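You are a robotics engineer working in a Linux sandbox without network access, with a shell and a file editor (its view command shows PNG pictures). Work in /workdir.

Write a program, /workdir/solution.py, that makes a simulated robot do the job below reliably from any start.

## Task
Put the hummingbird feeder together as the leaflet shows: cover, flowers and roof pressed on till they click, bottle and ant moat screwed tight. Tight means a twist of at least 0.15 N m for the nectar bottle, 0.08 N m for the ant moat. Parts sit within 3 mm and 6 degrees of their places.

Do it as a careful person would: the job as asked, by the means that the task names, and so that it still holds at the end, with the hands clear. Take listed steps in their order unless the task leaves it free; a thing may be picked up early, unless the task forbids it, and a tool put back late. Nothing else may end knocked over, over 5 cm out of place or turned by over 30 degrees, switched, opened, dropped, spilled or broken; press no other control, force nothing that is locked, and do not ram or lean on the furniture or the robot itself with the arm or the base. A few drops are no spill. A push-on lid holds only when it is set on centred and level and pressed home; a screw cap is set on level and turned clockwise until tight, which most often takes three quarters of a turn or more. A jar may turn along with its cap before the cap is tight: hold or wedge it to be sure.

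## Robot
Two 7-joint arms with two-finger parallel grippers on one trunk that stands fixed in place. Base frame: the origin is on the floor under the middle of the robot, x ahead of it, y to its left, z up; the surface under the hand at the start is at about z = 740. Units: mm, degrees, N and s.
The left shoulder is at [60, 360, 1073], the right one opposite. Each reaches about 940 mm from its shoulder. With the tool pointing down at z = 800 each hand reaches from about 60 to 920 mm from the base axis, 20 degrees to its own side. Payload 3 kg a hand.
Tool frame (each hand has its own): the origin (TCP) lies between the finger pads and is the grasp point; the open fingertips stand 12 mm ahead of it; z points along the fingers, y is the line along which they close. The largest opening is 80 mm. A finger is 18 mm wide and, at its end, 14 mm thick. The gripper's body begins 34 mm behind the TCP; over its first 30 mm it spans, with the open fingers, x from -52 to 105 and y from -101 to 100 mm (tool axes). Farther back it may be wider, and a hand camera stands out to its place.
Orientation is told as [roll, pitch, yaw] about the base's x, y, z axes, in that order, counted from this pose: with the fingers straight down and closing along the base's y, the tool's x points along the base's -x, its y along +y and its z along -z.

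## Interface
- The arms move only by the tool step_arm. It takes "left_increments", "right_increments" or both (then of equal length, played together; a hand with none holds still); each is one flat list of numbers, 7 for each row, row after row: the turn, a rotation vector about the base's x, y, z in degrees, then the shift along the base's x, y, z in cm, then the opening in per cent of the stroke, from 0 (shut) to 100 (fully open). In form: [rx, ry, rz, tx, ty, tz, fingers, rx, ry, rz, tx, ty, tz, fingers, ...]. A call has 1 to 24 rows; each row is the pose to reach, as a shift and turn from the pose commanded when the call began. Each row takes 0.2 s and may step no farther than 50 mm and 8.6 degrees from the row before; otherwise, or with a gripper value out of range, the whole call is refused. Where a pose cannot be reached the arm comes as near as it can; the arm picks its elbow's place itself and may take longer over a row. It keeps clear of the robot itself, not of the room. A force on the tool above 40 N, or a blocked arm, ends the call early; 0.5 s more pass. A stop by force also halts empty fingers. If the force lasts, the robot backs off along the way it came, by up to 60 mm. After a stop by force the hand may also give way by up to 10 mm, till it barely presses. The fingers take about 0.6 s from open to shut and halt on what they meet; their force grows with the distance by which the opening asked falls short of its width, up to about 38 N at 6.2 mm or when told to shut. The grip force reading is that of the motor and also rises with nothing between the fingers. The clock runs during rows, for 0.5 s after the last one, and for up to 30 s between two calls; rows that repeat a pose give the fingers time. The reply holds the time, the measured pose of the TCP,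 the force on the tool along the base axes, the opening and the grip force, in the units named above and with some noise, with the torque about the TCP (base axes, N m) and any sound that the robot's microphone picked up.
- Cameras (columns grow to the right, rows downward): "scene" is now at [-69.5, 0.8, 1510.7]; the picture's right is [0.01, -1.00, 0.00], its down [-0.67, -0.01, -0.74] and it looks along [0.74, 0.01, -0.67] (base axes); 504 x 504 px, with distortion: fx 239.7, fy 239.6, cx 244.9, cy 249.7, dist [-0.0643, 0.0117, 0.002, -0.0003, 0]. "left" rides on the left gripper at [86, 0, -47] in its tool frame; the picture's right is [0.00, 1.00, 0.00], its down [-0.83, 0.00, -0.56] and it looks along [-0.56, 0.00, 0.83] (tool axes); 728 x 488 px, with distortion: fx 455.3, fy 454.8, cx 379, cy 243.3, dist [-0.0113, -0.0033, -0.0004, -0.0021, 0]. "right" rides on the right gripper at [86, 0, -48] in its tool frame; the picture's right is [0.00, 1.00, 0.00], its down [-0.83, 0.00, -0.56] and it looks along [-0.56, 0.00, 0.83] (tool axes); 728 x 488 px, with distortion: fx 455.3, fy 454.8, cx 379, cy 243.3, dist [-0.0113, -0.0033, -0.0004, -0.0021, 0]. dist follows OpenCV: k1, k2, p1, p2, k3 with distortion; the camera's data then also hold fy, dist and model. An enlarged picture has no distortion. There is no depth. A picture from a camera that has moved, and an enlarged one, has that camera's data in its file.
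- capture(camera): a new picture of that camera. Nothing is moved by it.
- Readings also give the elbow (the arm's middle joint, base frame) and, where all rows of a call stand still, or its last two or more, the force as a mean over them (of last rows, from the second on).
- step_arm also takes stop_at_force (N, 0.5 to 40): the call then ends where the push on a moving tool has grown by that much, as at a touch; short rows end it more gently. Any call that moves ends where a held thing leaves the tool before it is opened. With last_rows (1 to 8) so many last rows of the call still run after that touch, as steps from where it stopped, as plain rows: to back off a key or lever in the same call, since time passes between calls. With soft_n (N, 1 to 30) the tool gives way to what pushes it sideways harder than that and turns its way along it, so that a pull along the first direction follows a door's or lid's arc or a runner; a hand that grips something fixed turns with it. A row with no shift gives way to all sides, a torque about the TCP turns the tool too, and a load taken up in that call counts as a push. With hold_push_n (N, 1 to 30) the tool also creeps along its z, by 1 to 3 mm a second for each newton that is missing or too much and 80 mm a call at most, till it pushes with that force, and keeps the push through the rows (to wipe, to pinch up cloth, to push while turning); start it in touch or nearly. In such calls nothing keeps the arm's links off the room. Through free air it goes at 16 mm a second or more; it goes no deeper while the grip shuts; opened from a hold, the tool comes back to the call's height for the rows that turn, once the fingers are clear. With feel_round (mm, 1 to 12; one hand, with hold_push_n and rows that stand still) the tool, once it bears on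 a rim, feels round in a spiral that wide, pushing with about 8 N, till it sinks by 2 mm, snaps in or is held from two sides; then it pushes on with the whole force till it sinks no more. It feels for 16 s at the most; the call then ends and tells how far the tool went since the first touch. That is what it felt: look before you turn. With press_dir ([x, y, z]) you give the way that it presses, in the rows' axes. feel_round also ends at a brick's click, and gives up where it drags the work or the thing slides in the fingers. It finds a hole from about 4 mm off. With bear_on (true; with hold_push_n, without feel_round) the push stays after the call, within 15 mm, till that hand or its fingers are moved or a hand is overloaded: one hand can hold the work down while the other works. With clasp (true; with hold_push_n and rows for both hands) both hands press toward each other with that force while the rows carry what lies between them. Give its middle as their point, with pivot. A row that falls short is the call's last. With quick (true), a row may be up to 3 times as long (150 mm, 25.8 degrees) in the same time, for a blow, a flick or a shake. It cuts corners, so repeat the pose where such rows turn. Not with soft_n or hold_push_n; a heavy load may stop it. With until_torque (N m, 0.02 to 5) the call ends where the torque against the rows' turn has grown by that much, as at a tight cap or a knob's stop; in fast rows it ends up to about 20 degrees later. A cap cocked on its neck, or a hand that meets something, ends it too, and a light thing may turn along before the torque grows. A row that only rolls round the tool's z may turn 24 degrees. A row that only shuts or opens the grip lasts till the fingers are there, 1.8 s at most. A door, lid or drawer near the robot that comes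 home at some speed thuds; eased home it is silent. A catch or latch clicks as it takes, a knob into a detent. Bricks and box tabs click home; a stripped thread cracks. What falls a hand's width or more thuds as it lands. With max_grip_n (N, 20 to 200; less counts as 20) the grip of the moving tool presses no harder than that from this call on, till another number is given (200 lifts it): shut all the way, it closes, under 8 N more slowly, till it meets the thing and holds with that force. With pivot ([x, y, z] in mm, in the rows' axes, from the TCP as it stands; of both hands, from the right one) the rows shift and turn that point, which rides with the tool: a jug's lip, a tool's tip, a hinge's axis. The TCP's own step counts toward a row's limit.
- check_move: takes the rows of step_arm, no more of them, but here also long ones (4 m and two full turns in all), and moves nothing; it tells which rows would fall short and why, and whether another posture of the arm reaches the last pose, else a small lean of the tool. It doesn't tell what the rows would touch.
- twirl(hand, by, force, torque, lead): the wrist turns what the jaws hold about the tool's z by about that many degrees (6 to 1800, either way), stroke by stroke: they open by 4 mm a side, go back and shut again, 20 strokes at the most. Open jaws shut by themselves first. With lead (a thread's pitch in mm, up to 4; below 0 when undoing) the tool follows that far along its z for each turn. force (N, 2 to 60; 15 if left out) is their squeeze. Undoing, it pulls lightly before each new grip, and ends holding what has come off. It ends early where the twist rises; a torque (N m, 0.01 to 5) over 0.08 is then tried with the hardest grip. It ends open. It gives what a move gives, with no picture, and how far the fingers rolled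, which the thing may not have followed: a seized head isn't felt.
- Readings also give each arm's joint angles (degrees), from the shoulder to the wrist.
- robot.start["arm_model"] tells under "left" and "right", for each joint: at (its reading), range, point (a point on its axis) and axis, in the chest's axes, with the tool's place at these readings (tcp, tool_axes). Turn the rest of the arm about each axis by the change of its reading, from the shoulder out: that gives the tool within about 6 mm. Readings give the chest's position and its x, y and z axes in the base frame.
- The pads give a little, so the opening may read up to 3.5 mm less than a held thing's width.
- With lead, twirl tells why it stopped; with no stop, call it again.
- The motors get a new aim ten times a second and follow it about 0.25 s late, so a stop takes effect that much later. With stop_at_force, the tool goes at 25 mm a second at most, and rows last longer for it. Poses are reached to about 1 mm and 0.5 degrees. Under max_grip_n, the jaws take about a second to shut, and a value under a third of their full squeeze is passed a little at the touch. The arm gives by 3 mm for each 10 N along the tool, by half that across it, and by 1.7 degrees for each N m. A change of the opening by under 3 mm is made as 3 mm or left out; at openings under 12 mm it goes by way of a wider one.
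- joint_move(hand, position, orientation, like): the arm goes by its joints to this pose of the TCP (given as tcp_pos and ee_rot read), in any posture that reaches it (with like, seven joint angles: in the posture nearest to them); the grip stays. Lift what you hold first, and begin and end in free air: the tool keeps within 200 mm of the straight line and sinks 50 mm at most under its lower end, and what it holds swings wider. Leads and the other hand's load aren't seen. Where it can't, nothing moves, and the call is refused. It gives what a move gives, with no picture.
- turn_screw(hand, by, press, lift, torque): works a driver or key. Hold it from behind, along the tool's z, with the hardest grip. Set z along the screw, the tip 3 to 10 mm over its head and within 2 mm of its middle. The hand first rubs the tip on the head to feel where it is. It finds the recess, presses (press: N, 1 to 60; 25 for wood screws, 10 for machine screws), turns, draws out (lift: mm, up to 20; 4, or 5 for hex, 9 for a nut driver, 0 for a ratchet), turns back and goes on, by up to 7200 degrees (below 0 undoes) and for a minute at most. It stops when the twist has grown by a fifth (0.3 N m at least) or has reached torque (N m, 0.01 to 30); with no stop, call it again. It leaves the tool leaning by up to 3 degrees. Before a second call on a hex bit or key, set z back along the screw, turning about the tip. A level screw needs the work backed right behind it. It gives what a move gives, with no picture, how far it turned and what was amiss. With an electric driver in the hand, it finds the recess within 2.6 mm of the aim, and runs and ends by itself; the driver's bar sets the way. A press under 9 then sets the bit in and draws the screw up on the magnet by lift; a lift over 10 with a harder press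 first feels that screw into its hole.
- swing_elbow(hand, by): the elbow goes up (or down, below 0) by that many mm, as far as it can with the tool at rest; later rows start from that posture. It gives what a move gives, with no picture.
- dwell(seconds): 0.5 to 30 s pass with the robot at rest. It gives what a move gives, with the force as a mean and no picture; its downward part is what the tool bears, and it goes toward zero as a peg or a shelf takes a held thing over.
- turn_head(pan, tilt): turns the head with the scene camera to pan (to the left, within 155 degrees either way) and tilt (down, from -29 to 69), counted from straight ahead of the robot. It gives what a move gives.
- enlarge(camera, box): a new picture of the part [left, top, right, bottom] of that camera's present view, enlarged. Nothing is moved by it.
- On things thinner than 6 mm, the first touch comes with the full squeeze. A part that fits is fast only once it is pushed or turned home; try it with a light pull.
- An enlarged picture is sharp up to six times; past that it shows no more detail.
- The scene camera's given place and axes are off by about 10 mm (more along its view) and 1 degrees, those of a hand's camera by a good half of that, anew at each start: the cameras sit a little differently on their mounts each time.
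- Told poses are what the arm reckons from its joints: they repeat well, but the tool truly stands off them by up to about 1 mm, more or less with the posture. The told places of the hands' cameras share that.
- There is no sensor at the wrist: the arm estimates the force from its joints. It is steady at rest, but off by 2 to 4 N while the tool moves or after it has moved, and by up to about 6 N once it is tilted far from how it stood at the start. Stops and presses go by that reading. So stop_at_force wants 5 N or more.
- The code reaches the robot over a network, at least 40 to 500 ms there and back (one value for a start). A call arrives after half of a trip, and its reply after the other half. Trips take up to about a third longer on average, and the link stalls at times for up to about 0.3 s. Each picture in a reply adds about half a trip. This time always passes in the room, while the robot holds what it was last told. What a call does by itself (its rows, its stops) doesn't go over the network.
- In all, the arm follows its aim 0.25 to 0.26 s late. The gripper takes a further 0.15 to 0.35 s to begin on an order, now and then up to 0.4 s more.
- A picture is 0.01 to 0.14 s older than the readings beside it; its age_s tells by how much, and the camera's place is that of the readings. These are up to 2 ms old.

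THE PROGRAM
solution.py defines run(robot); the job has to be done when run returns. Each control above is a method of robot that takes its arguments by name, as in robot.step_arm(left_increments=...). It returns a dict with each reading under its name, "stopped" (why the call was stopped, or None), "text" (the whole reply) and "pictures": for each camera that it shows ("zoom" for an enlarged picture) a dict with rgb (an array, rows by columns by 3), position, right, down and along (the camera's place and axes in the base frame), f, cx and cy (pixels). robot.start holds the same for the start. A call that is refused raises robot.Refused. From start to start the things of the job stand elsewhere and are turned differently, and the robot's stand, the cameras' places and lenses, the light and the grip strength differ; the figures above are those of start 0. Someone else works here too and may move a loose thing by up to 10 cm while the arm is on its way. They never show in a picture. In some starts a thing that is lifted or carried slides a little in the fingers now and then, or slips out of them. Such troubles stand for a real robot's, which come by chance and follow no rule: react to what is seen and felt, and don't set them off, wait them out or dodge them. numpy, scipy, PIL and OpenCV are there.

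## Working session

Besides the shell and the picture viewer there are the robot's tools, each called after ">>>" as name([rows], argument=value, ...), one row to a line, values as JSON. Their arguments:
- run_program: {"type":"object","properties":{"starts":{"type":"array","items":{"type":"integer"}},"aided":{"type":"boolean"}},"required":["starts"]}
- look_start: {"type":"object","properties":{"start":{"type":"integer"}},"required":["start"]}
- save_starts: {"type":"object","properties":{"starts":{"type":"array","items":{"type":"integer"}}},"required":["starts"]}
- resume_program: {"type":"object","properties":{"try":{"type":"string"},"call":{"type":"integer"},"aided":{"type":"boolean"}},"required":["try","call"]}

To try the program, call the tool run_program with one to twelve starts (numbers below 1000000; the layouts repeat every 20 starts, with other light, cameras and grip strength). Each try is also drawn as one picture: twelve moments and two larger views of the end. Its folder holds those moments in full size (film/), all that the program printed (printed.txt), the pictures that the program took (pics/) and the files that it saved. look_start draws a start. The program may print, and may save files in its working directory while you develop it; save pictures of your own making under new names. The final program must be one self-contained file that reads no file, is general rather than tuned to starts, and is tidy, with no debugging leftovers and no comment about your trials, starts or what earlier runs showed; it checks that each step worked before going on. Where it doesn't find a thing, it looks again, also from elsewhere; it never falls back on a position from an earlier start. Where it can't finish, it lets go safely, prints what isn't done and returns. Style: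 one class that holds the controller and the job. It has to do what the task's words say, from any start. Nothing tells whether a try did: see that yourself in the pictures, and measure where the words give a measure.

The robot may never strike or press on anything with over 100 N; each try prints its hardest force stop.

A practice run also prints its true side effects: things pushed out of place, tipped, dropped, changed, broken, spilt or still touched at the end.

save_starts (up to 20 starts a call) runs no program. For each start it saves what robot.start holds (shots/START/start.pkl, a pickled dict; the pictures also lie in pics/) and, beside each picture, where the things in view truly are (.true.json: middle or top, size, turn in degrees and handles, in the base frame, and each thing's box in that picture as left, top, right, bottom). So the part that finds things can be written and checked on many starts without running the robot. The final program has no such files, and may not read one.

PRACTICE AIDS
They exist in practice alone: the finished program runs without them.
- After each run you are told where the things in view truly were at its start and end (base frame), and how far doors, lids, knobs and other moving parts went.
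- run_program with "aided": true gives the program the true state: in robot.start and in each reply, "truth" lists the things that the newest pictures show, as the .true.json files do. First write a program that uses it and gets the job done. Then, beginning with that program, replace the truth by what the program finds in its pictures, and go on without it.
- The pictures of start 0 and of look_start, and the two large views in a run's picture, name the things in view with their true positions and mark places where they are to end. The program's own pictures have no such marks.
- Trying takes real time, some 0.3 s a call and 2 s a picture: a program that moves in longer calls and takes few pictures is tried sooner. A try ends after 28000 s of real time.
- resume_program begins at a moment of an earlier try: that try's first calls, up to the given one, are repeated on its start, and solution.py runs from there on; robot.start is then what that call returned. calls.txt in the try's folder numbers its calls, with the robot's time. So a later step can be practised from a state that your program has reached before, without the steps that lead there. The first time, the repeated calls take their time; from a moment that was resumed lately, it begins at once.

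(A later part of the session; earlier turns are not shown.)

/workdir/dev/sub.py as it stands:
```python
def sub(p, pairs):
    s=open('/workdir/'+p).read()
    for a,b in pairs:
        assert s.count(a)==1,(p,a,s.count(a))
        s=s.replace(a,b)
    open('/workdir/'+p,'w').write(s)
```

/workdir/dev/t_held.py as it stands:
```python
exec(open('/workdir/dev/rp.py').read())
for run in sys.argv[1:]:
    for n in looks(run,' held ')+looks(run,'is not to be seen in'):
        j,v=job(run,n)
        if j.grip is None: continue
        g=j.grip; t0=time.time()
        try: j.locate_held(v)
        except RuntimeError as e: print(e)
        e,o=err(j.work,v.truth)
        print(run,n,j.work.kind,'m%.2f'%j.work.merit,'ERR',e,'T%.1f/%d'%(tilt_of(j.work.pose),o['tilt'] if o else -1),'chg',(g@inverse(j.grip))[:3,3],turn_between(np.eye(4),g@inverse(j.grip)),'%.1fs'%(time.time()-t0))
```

```bash
cd /workdir
grep -B14 -m1 "not on its place" runs/023_start0/log.txt | cut -c1-170; echo; grep -B9 -m1 "not on its place" runs/023_start4/log.txt | cut -c1-170
```

```text
 412.4 c179    ARM right {} [658.9, -89.7, 762.5] [0.0, -0.1, 104.3] F [1.0, 0.0, 1.3] M [0.09, 0.17, 0.01] w 28.4 []
 416.4 c182    LOOK 48 right [492.8  97.8 849.8] tw22 sl0 j7 -39.2 cpu164
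 416.4 c182    held flower [492.8  96.  831.9] T2.0 y24 m0.80 ERR [ 0.6 -2.6  0.9] trueT0 y59 change [-0.8 -1.8  1.3] [-1.8  0.1  0. ]
 416.4 c182    feeder True cover [477.9 133.5 768.1] T0.0 y6 m0.88 ERR [-0.1 -2.5  0.1] trueT0 y-48 merit 0.85
 423.7 c184    ARM right {'stop_at_force': 7} [494.5, 99.0, 796.1] [-0.1, -1.8, 113.8] F [0.0, 0.6, 1.5] M [-0.03, 0.03, 0.07] w 28.3 ['stopped in row 10 (right hand): to
 423.7 c184   delivered flower [494.2  97.8 778.1] T0.1 y24 m0.80 ERR [ 46.2 -12.2   2.1] trueT0 y-128 over seat [0.4 0.4 2. ]
 424.9 c185   ARM right {} [494.6, 98.7, 795.1] [-0.1, -1.8, 113.9] F [0.8, 0.0, -0.2] M [0.01, 0.04, 0.12] w 37.2 []
 428.2 c188    LOOK 49 right [489.6 105.9 905. ] tw22 sl0 j7 -42.4 cpu166
 428.2 c188    feeder True cover [477.9 134.1 768.1] T0.0 y2 m0.88 ERR [-0.1 -2.9  0.1] trueT0 y-48 merit 0.82
 428.2 c188   inspect z1.5 flower [493.5  98.3 777.6] T0.8 y24 m0.62 ERR [-0.3 -1.8 -0.4] trueT0 y60
 434.2 c190   ARM right {'stop_at_force': 7} [494.3, 99.4, 814.0] [0.0, -0.1, 113.8] F [1.5, -1.4, 0.9] M [0.12, 0.13, 0.04] w 0.0 ['stopped in row 8 (right hand): touch'
 437.2 c191    ARM right {'hold_push_n': 27} [494.9, 99.9, 812.4] [-0.4, -0.2, 113.8] F [-2.6, -5.5, 27.3] M [0.03, 0.08, 0.02] w 0.0 ['heard: snap']
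 441.4 c195    LOOK 50 right [487.5 105.7 905. ] tw21 sl1 j7 -42.4 cpu168
 441.4 c195    feeder True cover [478.1 134.3 768.1] T0.0 y-0 m0.88 ERR [ 0.1 -2.7  0.1] trueT0 y-49 merit 0.82
 441.4 c195    RAISE inspect RuntimeError('the flower is not on its place')

 527.9 c185   delivered flower [480.2  56.6 778.8] T0.2 y108 m0.69 ERR [45.2 -9.4  2.8] trueT0 y127 over seat [0.1 0.5 2.3]
 529.4 c186   ARM right {} [477.6, 62.7, 801.7] [-0.1, 36.3, 115.1] F [-1.3, -0.4, 2.3] M [0.19, -0.24, 0.13] w 37.4 []
 534.1 c189    LOOK 49 right [477.9  65.3 904.7] tw14 sl0 j7 -47.2 cpu199
 534.1 c189    feeder True cover [464.   92.7 768.4] T0.0 y9 m0.88 ERR [-1.  -0.3  0.4] trueT0 y-47 merit 0.82
 534.1 c189   inspect z1.5 flower [480.5  56.  778. ] T3.2 y37 m0.79 ERR [-0.7 -0.4 -0.1] trueT0 y1
 541.4 c191   ARM right {'stop_at_force': 7} [480.5, 55.6, 814.3] [0.2, 0.2, 103.6] F [-2.8, 1.5, 1.5] M [-0.13, -0.24, -0.16] w 0.0 ['stopped in row 8 (right hand): touc
 544.8 c192    ARM right {'hold_push_n': 27} [482.0, 57.2, 812.8] [-0.4, 0.0, 103.7] F [-4.7, -2.9, 26.8] M [-0.12, -0.13, -0.21] w 0.0 ['heard: snap']
 549.6 c196    LOOK 50 right [480.2  66.8 905.8] tw13 sl0 j7 -46.5 cpu201
 549.6 c196    feeder True cover [464.5  93.5 768.4] T0.0 y14 m0.88 ERR [-0.5 -0.5  0.4] trueT0 y-48 merit 0.81
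 549.6 c196    RAISE inspect RuntimeError('the flower is not on its place')
```

```bash
cd /workdir; ls; wc -l src/*.py
```

```text
dev
pics
runs
shots
solution.py
src
start0
tab.py
   85 src/a_geom.py
  122 src/b_shapes.py
  349 src/c_vision.py
  149 src/d_plan.py
  665 src/e_job.py
 1370 total
```

```bash
cd /workdir; cat src/e_job.py
```

```text
# ----------------------------------------------------------------------- job

PARKED = {"left": tool_pose((380, 600, 1050)), "right": tool_pose((380, -520, 1050))}
LOOKOUTS = [
    {"left": tool_pose((450, 400, 1150)), "right": tool_pose((360, -140, 1150))},
    {"left": tool_pose((560, 250, 1130), -90), "right": tool_pose((520, -260, 1130), 90)},
    {"left": tool_pose((540, 520, 1120), -160), "right": tool_pose((560, 0, 1120), 170)},
]
CALIBRATION = [(-130, (0, 0, 130), 0), (-45, (-30, 40, 190), 0), (45, (0, -40, 130), 15),
               (130, (0, 0, 130), 0), (130, (-50, 0, 170), -15)]
SEEN = 0.5  # the least merit at which a picture counts as showing a thing
ATTEMPTS = 7


class FeederAssembly:
    """Drives the arms, keeps track of the things on the table and builds the feeder."""

    def __init__(self, robot):
        self.robot = robot
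        self.readings = dict(robot.start)
        self.aim = {hand: self.tool(hand) for hand in SHOULDER}
        self.opening = dict.fromkeys(SHOULDER, 80.0)
        self.mounts = {}
        self.hand = "left"
        self.sounds = ""
        self.things = []
        self.wanted = {kind: known.count for kind, known in THINGS.items()}
        self.misses = []
        self.last_seen = {}
        self.surveys = 0
        self.work = None
        self.grip = None
        self.site = None
        self.ports = list(PORTS)

    # -- moving

    def call(self, control, **arguments):
        reply = getattr(self.robot, control)(**arguments)
        self.readings.update(reply)
        self.sounds += f" {reply.get('heard') or ''}"
        return reply

    def tool(self, hand=None):
        hand = hand or self.hand
        frame = pose(self.readings[f"{hand}_tcp_pos"])
        frame[:3, :3] = Rotation.from_euler("xyz", self.readings[f"{hand}_ee_rot"], True).as_matrix()
        return frame @ POINT_DOWN

    def play(self, poses, **options):
        """Send the poses to the working arm as rows; tells whether it went through them all."""
        hand = self.hand
        for first in range(0, len(poses), 21):
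            rows = []
            for goal in poses[first:first + 21]:
                rows += [*turn_between(self.aim[hand], goal), *(goal - self.aim[hand])[:3, 3] / 10,
                         self.opening[hand] / 0.8]
            reply = self.call("step_arm", **{f"{hand}_increments": list(map(float, rows))}, **options)
            if reply["stopped"] or "out of reach" in reply["text"]:
                self.aim[hand] = self.tool()
                return False
            self.aim[hand] = goal
        return True

    def move(self, *goals, step=45.0):
        """Go through free air, then correct the reckoning of the commanded pose."""
        corners = [self.tool(), *goals]
        poses = [tool for start, end in zip(corners, goals)
                 for tool in glide(self.hand, start, end, step)]
        if not self.play(poses):
            raise RuntimeError("the arm was stopped on its way")
        aim, tool = self.aim[self.hand], self.tool()
        shift, turn = (tool - aim)[:3, 3], turn_between(aim, tool)
        share = 1.0 if length(shift) > 1.3 or length(turn) > 0.9 else 0.3
        self.aim[self.hand] = pose(aim[:3, 3] + share * shift, share * turn) @ pose(-aim[:3, 3]) @ aim

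    def lift(self, height):
        self.move(rise(height) @ self.tool(), step=15.0)

    def use(self, hand):
        """Make this the working hand, with the other out of its way."""
        if hand != self.hand:
            self.travel(PARKED[self.hand])
            self.hand = hand

    def boxes(self):
        if self.grip is None:
            return hand_boxes(self.opening[self.hand])
        return hand_boxes(PARTS[self.work.kind].width, carried(inverse(self.grip), self.work.shape.bulk))

    def obstacles(self, but=None):
        held = None if self.grip is None else self.work
        return np.vstack([np.zeros((0, 3))] + [carried(thing.pose, thing.shape.bulk) for thing
                                               in self.things if thing is not but and thing is not held])

    def travel(self, goal):
        """Go to the goal on the lowest way that clears everything."""
        start, boxes, points = self.tool(), self.boxes(), self.obstacles()
        far = length((goal - start)[:2, 3]) > 120 and self.grip is None
        for level in np.arange(900 if far else min(start[2, 3], goal[2, 3]), 1150, 12):
            corners = [rise(max(level - tool[2, 3], 0)) @ tool for tool in (start, goal)]
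            if all(clearance(tool, boxes, points, 16) > 15 for tool in glide(self.hand, *corners, 20)):
                break
        self.move(*corners, goal)

    def feel(self, goal, step):
        """Creep to the goal until something is touched; gives the distance that is left."""
        for _ in range(2):
            start = self.tool()
            if self.play(glide(self.hand, start, goal, step), stop_at_force=7):
                break
            if length((goal - self.tool())[:3, 3]) < 4.5:
                break
        return length((goal - self.tool())[:3, 3])

    def jaws(self, opening):
        self.opening[self.hand] = opening
        self.play([self.aim[self.hand]])

    def push(self, force, turn=0.0, axis=None):
        """Press along the tool with this force, turning about the upright through axis if asked."""
        aim = self.aim[self.hand]
        pivot = aim[:3, 3] if axis is None else axis
        poses = [aim] * (4 if turn else 12) + [
            pose(pivot, (0, 0, angle)) @ pose(-pivot) @ aim
            for angle in np.linspace(0, turn, int(np.ceil(abs(turn) / 8.4)) + 1)[1:]]
        pressed = self.play(poses, hold_push_n=force)
        if pressed:
            tool = self.tool()
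            self.aim[self.hand] = tool @ rise(0.52 * force)  # the arm gives by that much
            self.play([tool @ rise(0.26 * force), tool @ rise(0.5)])
        return pressed

    def holds(self):
        width = self.readings[f"{self.hand}_grip_width"]
        return width > 0.4 and abs(width - PARTS[self.work.kind].width) < 4

    def release(self):
        self.grip = None
        self.jaws(min(PARTS[self.work.kind].width + 9, PARTS[self.work.kind].openings[0]))

    # -- seeing

    def look(self):
        rows, columns = self.robot.start["pictures"][self.hand]["rgb"].shape[:2]
        picture = self.call("enlarge", camera=self.hand, box=[0, 0, columns, rows])["pictures"]["zoom"]
        if self.grip is not None:
            self.work.pose = self.tool() @ inverse(self.grip)
        return make_view(picture, self.mounts.get(self.hand, np.eye(4)), self.tool(),
                         self.readings[f"{self.hand}_grip_width"])

    def look_from(self, goal):
        """Take a picture from the nearest pose to the goal that is in reach and clear."""
        boxes, points = self.boxes(), self.obstacles()
        for _ in range(80):
            outward = unit((goal[:3, 3] - SHOULDER[self.hand]) * [1, 1, 0])
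            stretch = stretch_of(self.hand, goal)
            if not 270 < stretch < 695:
                goal = pose(outward * (8 if stretch < 400 else -8)) @ goal
            elif clearance(goal, boxes, points) < 25:
                goal = rise(10) @ goal
        self.travel(goal)
        return self.look()

    def look_at(self, place, height, twist=None):
        """Take a picture straight down on this place."""
        twist = np.clip(twist_of(self.hand, self.tool()), -125, 125) if twist is None else twist
        return self.look_from(tool_pose(place + height * UP, easy_yaw(self.hand, place) + twist)
                              @ pose((0.5 * height - 62, 0, 0)))

    def around_of(self, thing):
        """The other things that may hide a part of this one."""
        return [other for other in self.things if other is not thing and other.shape.solids
                and length((other.pose - thing.pose)[:2, 3]) < other.shape.girth + thing.shape.girth + 120]

    def loose(self, kind):
        return [thing for thing in self.things if thing.kind == kind and not thing.fitted]

    def fitted(self, kind):
        return next(thing for thing in self.things if thing.kind == kind and thing.fitted)

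    def missing(self, kind):
        return self.wanted[kind] - sum(thing.kind == kind for thing in self.things)

    def forget(self, thing):
        self.things = [other for other in self.things if other is not thing]
        self.last_seen[thing.kind] = middle(thing)

    def observe(self, thing, view, radius=12.0):
        """Find a loose thing again near its place; tells whether the view shows it."""
        others, centre = self.around_of(thing), middle(thing) * [1, 1, 0]
        frames = [pose(-centre) @ thing.pose]
        if thing.kind in PARTS:
            level = carried(thing.pose, thing.shape.edges)[:, 2].min()
            frames += rests(thing.kind, level, PARTS[thing.kind].tilts)
        step = np.clip(thing.shape.radius / 20, 1.5, 4)
        found = recognise(thing.kind, view, frames, centre + disc(radius, step), step,
                          resting_slack(thing.kind), others, tries=3)
        if found.merit < SEEN or not distinct(found, view, others):
            return False
        thing.pose, thing.merit = found.pose, found.merit
        self.refine(thing, [view])
        return True

    def refine(self, thing, views):
        slack = resting_slack(thing.kind)
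        if tilt_of(thing.pose) < 5:
            thing.pose, slack[3:5] = uprighted(thing.pose), (0.01, 0.01)
        fit(thing, views, slack, self.around_of(thing), reach=1.5)

    def review(self, views, things, radius=12.0):
        """Check loose things in the view that shows each best, and forget those that are gone."""
        for thing in things:
            shares = [exposure(thing, view, self.around_of(thing)) for view in views]
            if not thing.fitted and max(shares) > 0.3:
                if not self.observe(thing, views[np.argmax(shares)], radius) and max(shares) > 0.7:
                    self.forget(thing)

    def discover(self, views, least):
        """Search the views for whatever is missing."""
        for rivals in [*([kind] for kind in PARTS), FURNISHINGS]:
            found = [thing for kind, view in product(rivals, views) if self.missing(kind)
                     for thing in candidates(kind, view, TABLE + THINGS[kind].stand, THINGS[kind].tilts,
                                             self.missing(kind) + 2, self.things)
                     if thing.merit >= least and distinct(thing, view, self.things)]
            for thing in sorted(found, key=lambda thing: tilt_of(thing.pose) / 900 - thing.merit):
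                if self.missing(thing.kind) and not self.overlaps(thing):
                    self.things.append(thing)

    def overlaps(self, thing):
        return any((other.kind in PARTS or other.fitted) == (thing.kind in PARTS)
                   and length((middle(other) - middle(thing))[:2])
                   < 0.65 * (other.shape.girth + thing.shape.girth) for other in self.things)

    def survey(self):
        """Look over the whole table with both hands, each time from other places."""
        lookouts, views = LOOKOUTS[self.surveys % len(LOOKOUTS)], []
        for hand in sorted(lookouts, key=lambda hand: hand != self.hand):
            self.use(hand)
            self.opening[hand] = 80.0
            self.travel(lookouts[hand])
            views.append(self.look())
        self.surveys += 1
        self.review(views, list(self.things), 28.0)
        self.discover(views, SEEN)

    def take_stock(self):
        """Look closely at each side of the table, for what was doubtful from afar."""
        places = [middle(thing) for thing in self.things if thing.kind in PARTS and not thing.fitted]
        self.things = [thing for thing in self.things if thing.merit > 0.65 or thing.fitted]
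        for hand in sorted(SHOULDER, key=lambda hand: hand != self.hand):
            side = [place for place in places if nearer_hand(place) == hand]
            if side:
                self.use(hand)
                views = [self.look_at((np.min(side, 0) + np.max(side, 0)) / 2, 300, 0)]
                self.review(views, list(self.things), 28.0)
                self.discover(views, 0.55)

    def search(self, kind):
        """Look for a missing part round where it was last seen, then everywhere."""
        for twist in (None, -90, 90) if kind in self.last_seen else ():
            if self.missing(kind):
                self.discover([self.look_at(self.last_seen[kind], 240, twist)], 0.6)
        for _ in LOOKOUTS:
            if self.missing(kind):
                self.survey()
        if not self.loose(kind):
            raise RuntimeError(f"no {kind} is to be seen")

    def calibrate(self, basin):
        """Work out how the working hand's camera sits on its mount, from views of the basin."""
        top, others = carried(basin.pose, 34 * UP), self.around_of(basin)
        basin.pose, views, shifts = pose((*top[:2], TABLE)), [], []
        self.opening[self.hand] = 80.0
        for twist, offset, pitch in CALIBRATION:
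            views.append(self.look_from(pose(top) @ spin(easy_yaw(self.hand, top) + twist)
                                        @ pose(turn=(0, pitch, 0)) @ tool_pose(offset)))
            frames = [rise(height) @ basin.pose for height in range(-12, 13, 3)]
            found = recognise("basin", views[-1], frames, disc(32, 2), 2, [5, 5, 4, 1, 1, 3], others)
            shifts.append((found.pose - basin.pose)[:3, 3])
            if found.merit < 0.6:
                self.forget(basin)
                raise RuntimeError("the basin is not where it was seen")
        mount = fit(basin, views, [10, 10, 1, 0.01, 0.01, 3], others, reach=2, shifts=shifts)
        if min(merit(basin, view, others) for view in views) < 0.6:
            self.forget(basin)
            raise RuntimeError("the views of the basin do not agree")
        self.mounts[self.hand] = mount

    def locate_feeder(self, kind, view, radius=8.0):
        """Measure one fitted part and shift the whole feeder with it; tells whether it is seen."""
        thing = self.fitted(kind)
        others, place = self.around_of(thing), thing.pose[:3, 3] * [1, 1, 0]
        if radius > 20:
            others = [other for other in others if not other.fitted]
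        frames = [pose(-place) @ thing.pose @ spin(turn) for turn in turns_of(thing.shape)]
        step = max(1.5, radius / 40)
        found = recognise(thing.kind, view, frames, place + disc(radius, step), step,
                          [4, 4, 0.3, 0.01, 0.01, 4], others, tries=2)
        if found.merit >= SEEN:
            change = found.pose @ inverse(thing.pose)
            change[2, 3] = 0
            for other in self.things:
                if other.fitted:
                    other.pose = change @ other.pose
        return found.merit >= SEEN

    def find_feeder(self, kind, view):
        """Make sure of the feeder's place, looking round for it if this view does not show it."""
< truncated lines 310-355 >
...s)) < 15
                                    for miss in self.misses)
                    options += [SimpleNamespace(cost=cost + 2 * k, thing=thing, hand=hand, tool=tool,
                                                grip=grip, opening=opening)
                                for k, opening in enumerate(PARTS[thing.kind].openings)]
        points = {id(thing): self.obstacles(thing) for thing in things}
        for option in sorted(options, key=lambda option: option.cost):
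            thing, boxes = option.thing, hand_boxes(option.opening)
            own = carried(thing.pose, thing.shape.bulk)
            for cloud, bonus in ((points[id(thing)], 0), (own, 2.5)):
                if option.cost < best.cost:
                    option.cost += tightness(bonus + min(clearance(option.tool @ rise(-back), boxes,
                                                                   cloud, 5) for back in (0, 15, 35)))
            if option.cost < best.cost:
                key = option.hand, *option.grip[2].round(1)
                if key not in placings:
                    placings[key] = placing(option.hand, thing.kind, option.grip, self.seat(thing.kind),
                                            points[id(thing)]).cost
                option.cost += min(placings[key], 40)
                best = min(best, option, key=lambda option: option.cost)
        if best.cost == np.inf:
            raise RuntimeError(f"there is no way to take hold of the {things[0].kind}")
        return best

    def fetch(self, kind):
        """Go to a loose part, look at it from high and from low, and lift it."""
        if self.missing(kind):
            self.search(kind)
        plan, views = self.plan_pick(self.loose(kind), self.mounts), []
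        thing = plan.thing
        self.use(plan.hand)
        for standoff in (110, 35, 35, 35):
            self.opening[self.hand] = plan.opening
            self.travel(plan.tool @ rise(-standoff))
            views.append(self.look())
            before = middle(thing)
            if not self.observe(thing, views[-1], 26.0 if standoff > 50 else 12.0):
                self.forget(thing)
                raise RuntimeError(f"the {kind} is not where it was seen")
            if standoff > 50:
                self.review(views, [other for other in self.things if other is not thing and length(
                    (other.pose - thing.pose)[:2, 3]) < other.shape.girth + 110])
            elif length(middle(thing) - before) < 2.5:
                self.refine(thing, views[-2:])
            plan = self.plan_pick([thing], [self.hand])
            above = plan.tool @ rise(-35)
            if length((above - self.tool())[:3, 3]) < 9 and length(turn_between(above, self.tool())) < 10:
                break
        else:
            raise RuntimeError(f"the {kind} does not keep still")
        self.opening[self.hand] = plan.opening
        self.misses.append(plan.tool)
        self.move(above, plan.tool @ rise(-25))
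        if self.feel(plan.tool, 4) > 2.5:
            raise RuntimeError(f"the fingers met something at the {kind}")
        self.work = thing
        self.jaws(PARTS[kind].squeeze)
        self.grip = inverse(thing.pose) @ self.tool()
        self.grip = pose(self.grip[:3, 1] * self.off_centre()) @ self.grip
        if self.holds():
            self.lift(30)
        if not self.holds():
            raise RuntimeError(f"the fingers did not get the {kind}")
        self.misses = []

    def off_centre(self):
        """How far along the closing line the jaws have drawn the part to their middle."""
        part, side = PARTS[self.work.kind], self.grip[:3, 3] @ self.grip[:3, 1]
        centre = np.sign(side) * (84.1 if self.work.kind == "ring" else part.rim)
        return centre + part.grip * self.grip[2, 1] - side

    def deliver(self, attempt):
        """Carry the held part over its place, measure both, and lower it until it rests."""
        kind, part = self.work.kind, PARTS[self.work.kind]
        hover = rise(part.entry + (85 if kind == "ring" else 45))
        near = None
        for _ in range(4):
            plan = placing(self.hand, kind, self.grip, self.seat(kind), self.obstacles(), near)
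            if plan.cost > 35:
                self.put_down()
                raise RuntimeError(f"the {kind} needs another grip")
            shift = (hover @ plan.tool - self.tool())[:3, 3]
            if near is not None and length(shift) < 14 and length(turn_between(near, plan.tool)) < 12:
                break
            self.travel(hover @ plan.tool)
            view, near = self.look(), self.tool()
            if not self.holds():
                raise RuntimeError(f"the {kind} has slipped out")
            self.locate_held(view)
            if part.base and not self.find_feeder(part.base, view):
                near = None
        else:
            raise RuntimeError(f"the {kind} does not come to rest over its place")
        nudge = pose(around(1.0, 3)[attempt % 3] * (attempt > 1))
        self.move(hover @ plan.tool, rise(part.entry + 5) @ nudge @ plan.tool, step=20.0)
        height = self.feel(rise(part.touch - 2.5) @ nudge @ plan.tool, 2) + part.touch - 2.5
        self.work.pose = self.tool() @ inverse(self.grip)
        if not self.holds():
            raise RuntimeError(f"the {kind} has slipped out")
        if height > (part.touch + part.entry) / 2:
            raise RuntimeError(f"the {kind} stops {height:.1f} mm over its place")
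        self.work.fitted = True

    def inspect(self, gap=0.0, view=None):
        """Check that the part is on its place, at most gap above it; gives that height."""
        work, part = self.work, PARTS[self.work.kind]
        top = carried(self.seat(work.kind), work.shape.height * UP)
        view = view or self.look_at(top, 170 if part.rim else 105)
        guide = {"cover": "cover", "roof": "roof", "moat": "crown"}.get(work.kind, part.base)
        if not self.find_feeder(guide, view):
            view = self.look_at(carried(self.seat(work.kind), work.shape.height * UP), 130)
            self.find_feeder(guide, view)
        seat, others = self.seat(work.kind), self.around_of(work)
        frames = [rise(height) @ seat @ spin(turn) for height in np.arange(0, gap + 1, 2.0)
                  for turn in turns_of(work.shape)]
        found = recognise(work.kind, view, frames, disc(6, 1), 1.2, [3, 3, 2, 2, 2, 6], others, tries=3)
        x, y, z = (found.pose - seat)[:3, 3]
        if found.merit < SEEN - 0.1 or np.hypot(x, y) > 2.8 or z > gap + 2.5 or tilt_of(found.pose) > 6 + gap:
            work.fitted = False
            raise RuntimeError(f"the {work.kind} is not on its place")
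        work.pose = pose((x, y, z if gap else 0)) @ seat @ spin(
            bearing((inverse(seat) @ found.pose)[:3, 0]))
        return z

    def click(self):
        """Press until the part is heard to snap in."""
        for force in (PARTS[self.work.kind].push, 30, 30):
            if "snap" not in self.sounds:
                self.push(force)
        if "snap" not in self.sounds:
            raise RuntimeError(f"the {self.work.kind} does not click")
        self.work.pose[2, 3] = self.seat(self.work.kind)[2, 3]

    def put_down(self):
        """Set the held part on a free spot of the table, as upright as the grip allows."""
        work, choices = self.work, []
        spot, boxes = self.free_spot(work, [self.hand]), hand_boxes(PARTS[work.kind].width + 9)
        for twist, pitch in product(range(-90, 91, 15), range(-48, 49, 3)):
            tool = tool_pose(spot, easy_yaw(self.hand, spot) + twist) @ pose(turn=(0, pitch, 0))
            bulk = carried(tool @ inverse(self.grip), work.shape.bulk)
            tool = pose(spot - (*bulk[:, :2].mean(0), bulk[:, 2].min())) @ tool
            if reachable(self.hand, tool):
                choices.append((tilt_of(tool @ inverse(self.grip)) + abs(twist) / 30
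                                + tightness(clearance(tool, boxes, self.obstacles(), 5) + 3), tool))
        tool = min(choices, key=lambda choice: choice[0])[1]
        self.travel(rise(25) @ tool)
        self.feel(rise(-2) @ tool, 3)
        work.pose = self.tool() @ inverse(self.grip)
        self.leave()
        self.forget(work)
        self.work = None

    def leave(self):
        if self.grip is not None:
            self.release()
        self.lift(45)

    # -- the steps

    def free_spot(self, thing, hands):
        """A spot on the table with room round it that these hands reach well."""
        points, shoulders = self.obstacles(thing), [SHOULDER[hand] for hand in hands]
        spots = np.stack(np.meshgrid(np.arange(430, 700, 10.0), np.arange(-400, 500, 10.0), [TABLE]),
                         -1).reshape(-1, 3)
        room = [cKDTree(np.vstack([points[points[:, 2] > level, :2], [(0, 9999)]])).query(spots[:, :2])[0]
                - need for level, need in ((0, 95), (TABLE + 75, 140))]
        reach = [730 - length((spots - shoulder)[:, :2]) for shoulder in shoulders]
        near = [length((spots - shoulder)[:, :2]) - 350 for shoulder in shoulders]
        margin = np.minimum(np.min(room + reach + near, axis=0), 55)
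        return spots[np.argmax(margin - 0.03 * length(spots - (480, 60, TABLE)))]

    def stand_basin(self, attempt):
        if self.grip is None and self.missing("basin"):
            self.search("basin")
        if self.grip is None and not self.mounts:
            basin = self.loose("basin")[0]
            self.use(nearer_hand(middle(basin)))
            self.calibrate(basin)
        if self.grip is None:
            basin = self.loose("basin")[0]
            self.site = self.free_spot(basin, SHOULDER)
            if length(basin.pose[:3, 3] - self.site) > 15:
                self.fetch("basin")
        if self.grip is not None:
            self.deliver(attempt)
            self.work.fitted = False
            self.leave()
        basin, self.work = self.loose("basin")[0], None
        for hand in SHOULDER:
            if hand not in self.mounts:
                self.use(hand)
                self.calibrate(basin)
        basin.fitted = True
        self.take_stock()

    def set_on(self, kind, attempt):
        """Bring the part to its place, unless it is there already."""
        if self.work is None:
            self.fetch(kind)
        if not self.work.fitted:
            self.sounds = ""
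            self.deliver(attempt)

    def lay_in(self, kind, attempt):
        self.set_on(kind, attempt)
        self.leave()
        self.inspect()

    def press_on(self, kind, attempt):
        self.set_on(kind, attempt)
        self.click()
        self.leave()
        self.inspect()

    def plug_in(self, kind, attempt):
        self.set_on(kind, attempt)
        self.leave()
        self.inspect(gap=4)
        top = carried(self.work.pose, self.work.shape.height * UP)
        tool = tool_pose(top + 12.5 * UP, easy_yaw(self.hand, top) + twist_of(self.hand, self.tool()))
        self.opening[self.hand] = 0.0
        self.move(rise(40) @ tool, rise(8) @ tool)
        self.feel(rise(-4) @ tool, 2)
        self.click()
        self.opening[self.hand] = 0.0
        self.leave()
        self.opening[self.hand] = 40.0
        self.inspect()
        self.ports.pop(0)
        if not self.ports:
            cover = self.fitted("cover")
            cover.kind, cover.shape = "crown", SHAPES["crown"]
            self.things = [thing for thing in self.things if thing.kind != "flower"]
            self.wanted.update(cover=0, flower=0)

    def screw_on(self, kind, attempt):
        """Turn the part clockwise, pressing down, until it takes the whole feeder round with it.

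        The push sets the twist at which the basin slips on the table, about twice what is asked.
        """
        self.set_on(kind, attempt)
        work, part, firm = self.work, PARTS[kind], False
        if self.grip is not None and slant_of(self.tool()) < 8:
            self.push(10, -STROKE, self.seat(kind)[:3, 3])
        for _ in range(12):
            self.grip = None
            self.jaws(part.openings[0])
            self.lift(50)
            place = carried(work.pose, (part.grip + part.depths[0]) * UP)
            yaw = easy_yaw(self.hand, place) + STROKE / 2
            self.travel(tool_pose(place + 60 * UP, yaw))
            view, before = self.look(), self.fitted("crown").pose
            if not self.find_feeder("crown", view):
                firm = False
                continue
            along = abs(turn_between(before, self.fitted("crown").pose)[2])
            if self.inspect(part.touch + 2, view) < 1.6 and firm and along > 15:
                return
            tool = tool_pose(carried(work.pose, (part.grip + part.depths[0]) * UP), yaw)
            self.move(rise(45) @ tool)
            if self.feel(tool, 5) > 2.5:
                raise RuntimeError(f"the fingers met something at the {kind}")
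            self.jaws(0.0)
            firm = self.holds() and self.push(part.push, -STROKE) and self.holds()
        raise RuntimeError(f"the {kind} does not get tight")

    def recover(self):
        """After a mishap: draw back, keeping hold of a part that is still well in the fingers."""
        work = self.work
        if work is not None and not (self.grip is not None and self.holds()):
            self.grip = None
            if not work.fitted:
                self.forget(work)
                self.last_seen[work.kind] = self.tool()[:3, 3] * [1, 1, 0] + TABLE * UP
                self.work = None
            self.jaws(max(self.readings[f"{self.hand}_grip_width"], PARTS[work.kind].openings[0]))
        elif work is not None:
            work.fitted = False
        if self.tool()[2, 3] < 1040:
            self.lift(40)

    def carry_out(self, step, *kind):
        """Do one step, recovering from mishaps; tells whether it got done."""
        for attempt in range(ATTEMPTS):
            try:
                if attempt:
                    self.recover()
                step(*kind, attempt)
                self.work = None
                return True
            except (RuntimeError, self.robot.Refused) as trouble:
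                print(f"Trying again: {trouble}.")
        return False

    def run(self):
        steps = [("basin", self.stand_basin), ("perch ring", self.lay_in, "ring"),
                 ("cover", self.press_on, "cover"),
                 *[(f"flower {number}", self.plug_in, "flower") for number in range(1, 6)],
                 ("washer", self.lay_in, "washer"), ("bottle", self.screw_on, "bottle"),
                 ("roof", self.press_on, "roof"), ("ant moat", self.screw_on, "moat")]
        self.hand = "right"
        self.travel(PARKED["right"])
        self.hand = "left"
        while steps and self.carry_out(*steps[0][1:]):
            steps.pop(0)
        self.travel(PARKED[self.hand])
        print("Not done: " + ", ".join(step[0] for step in steps) if steps else "The feeder is assembled.")


def run(robot):
    FeederAssembly(robot).run()
```

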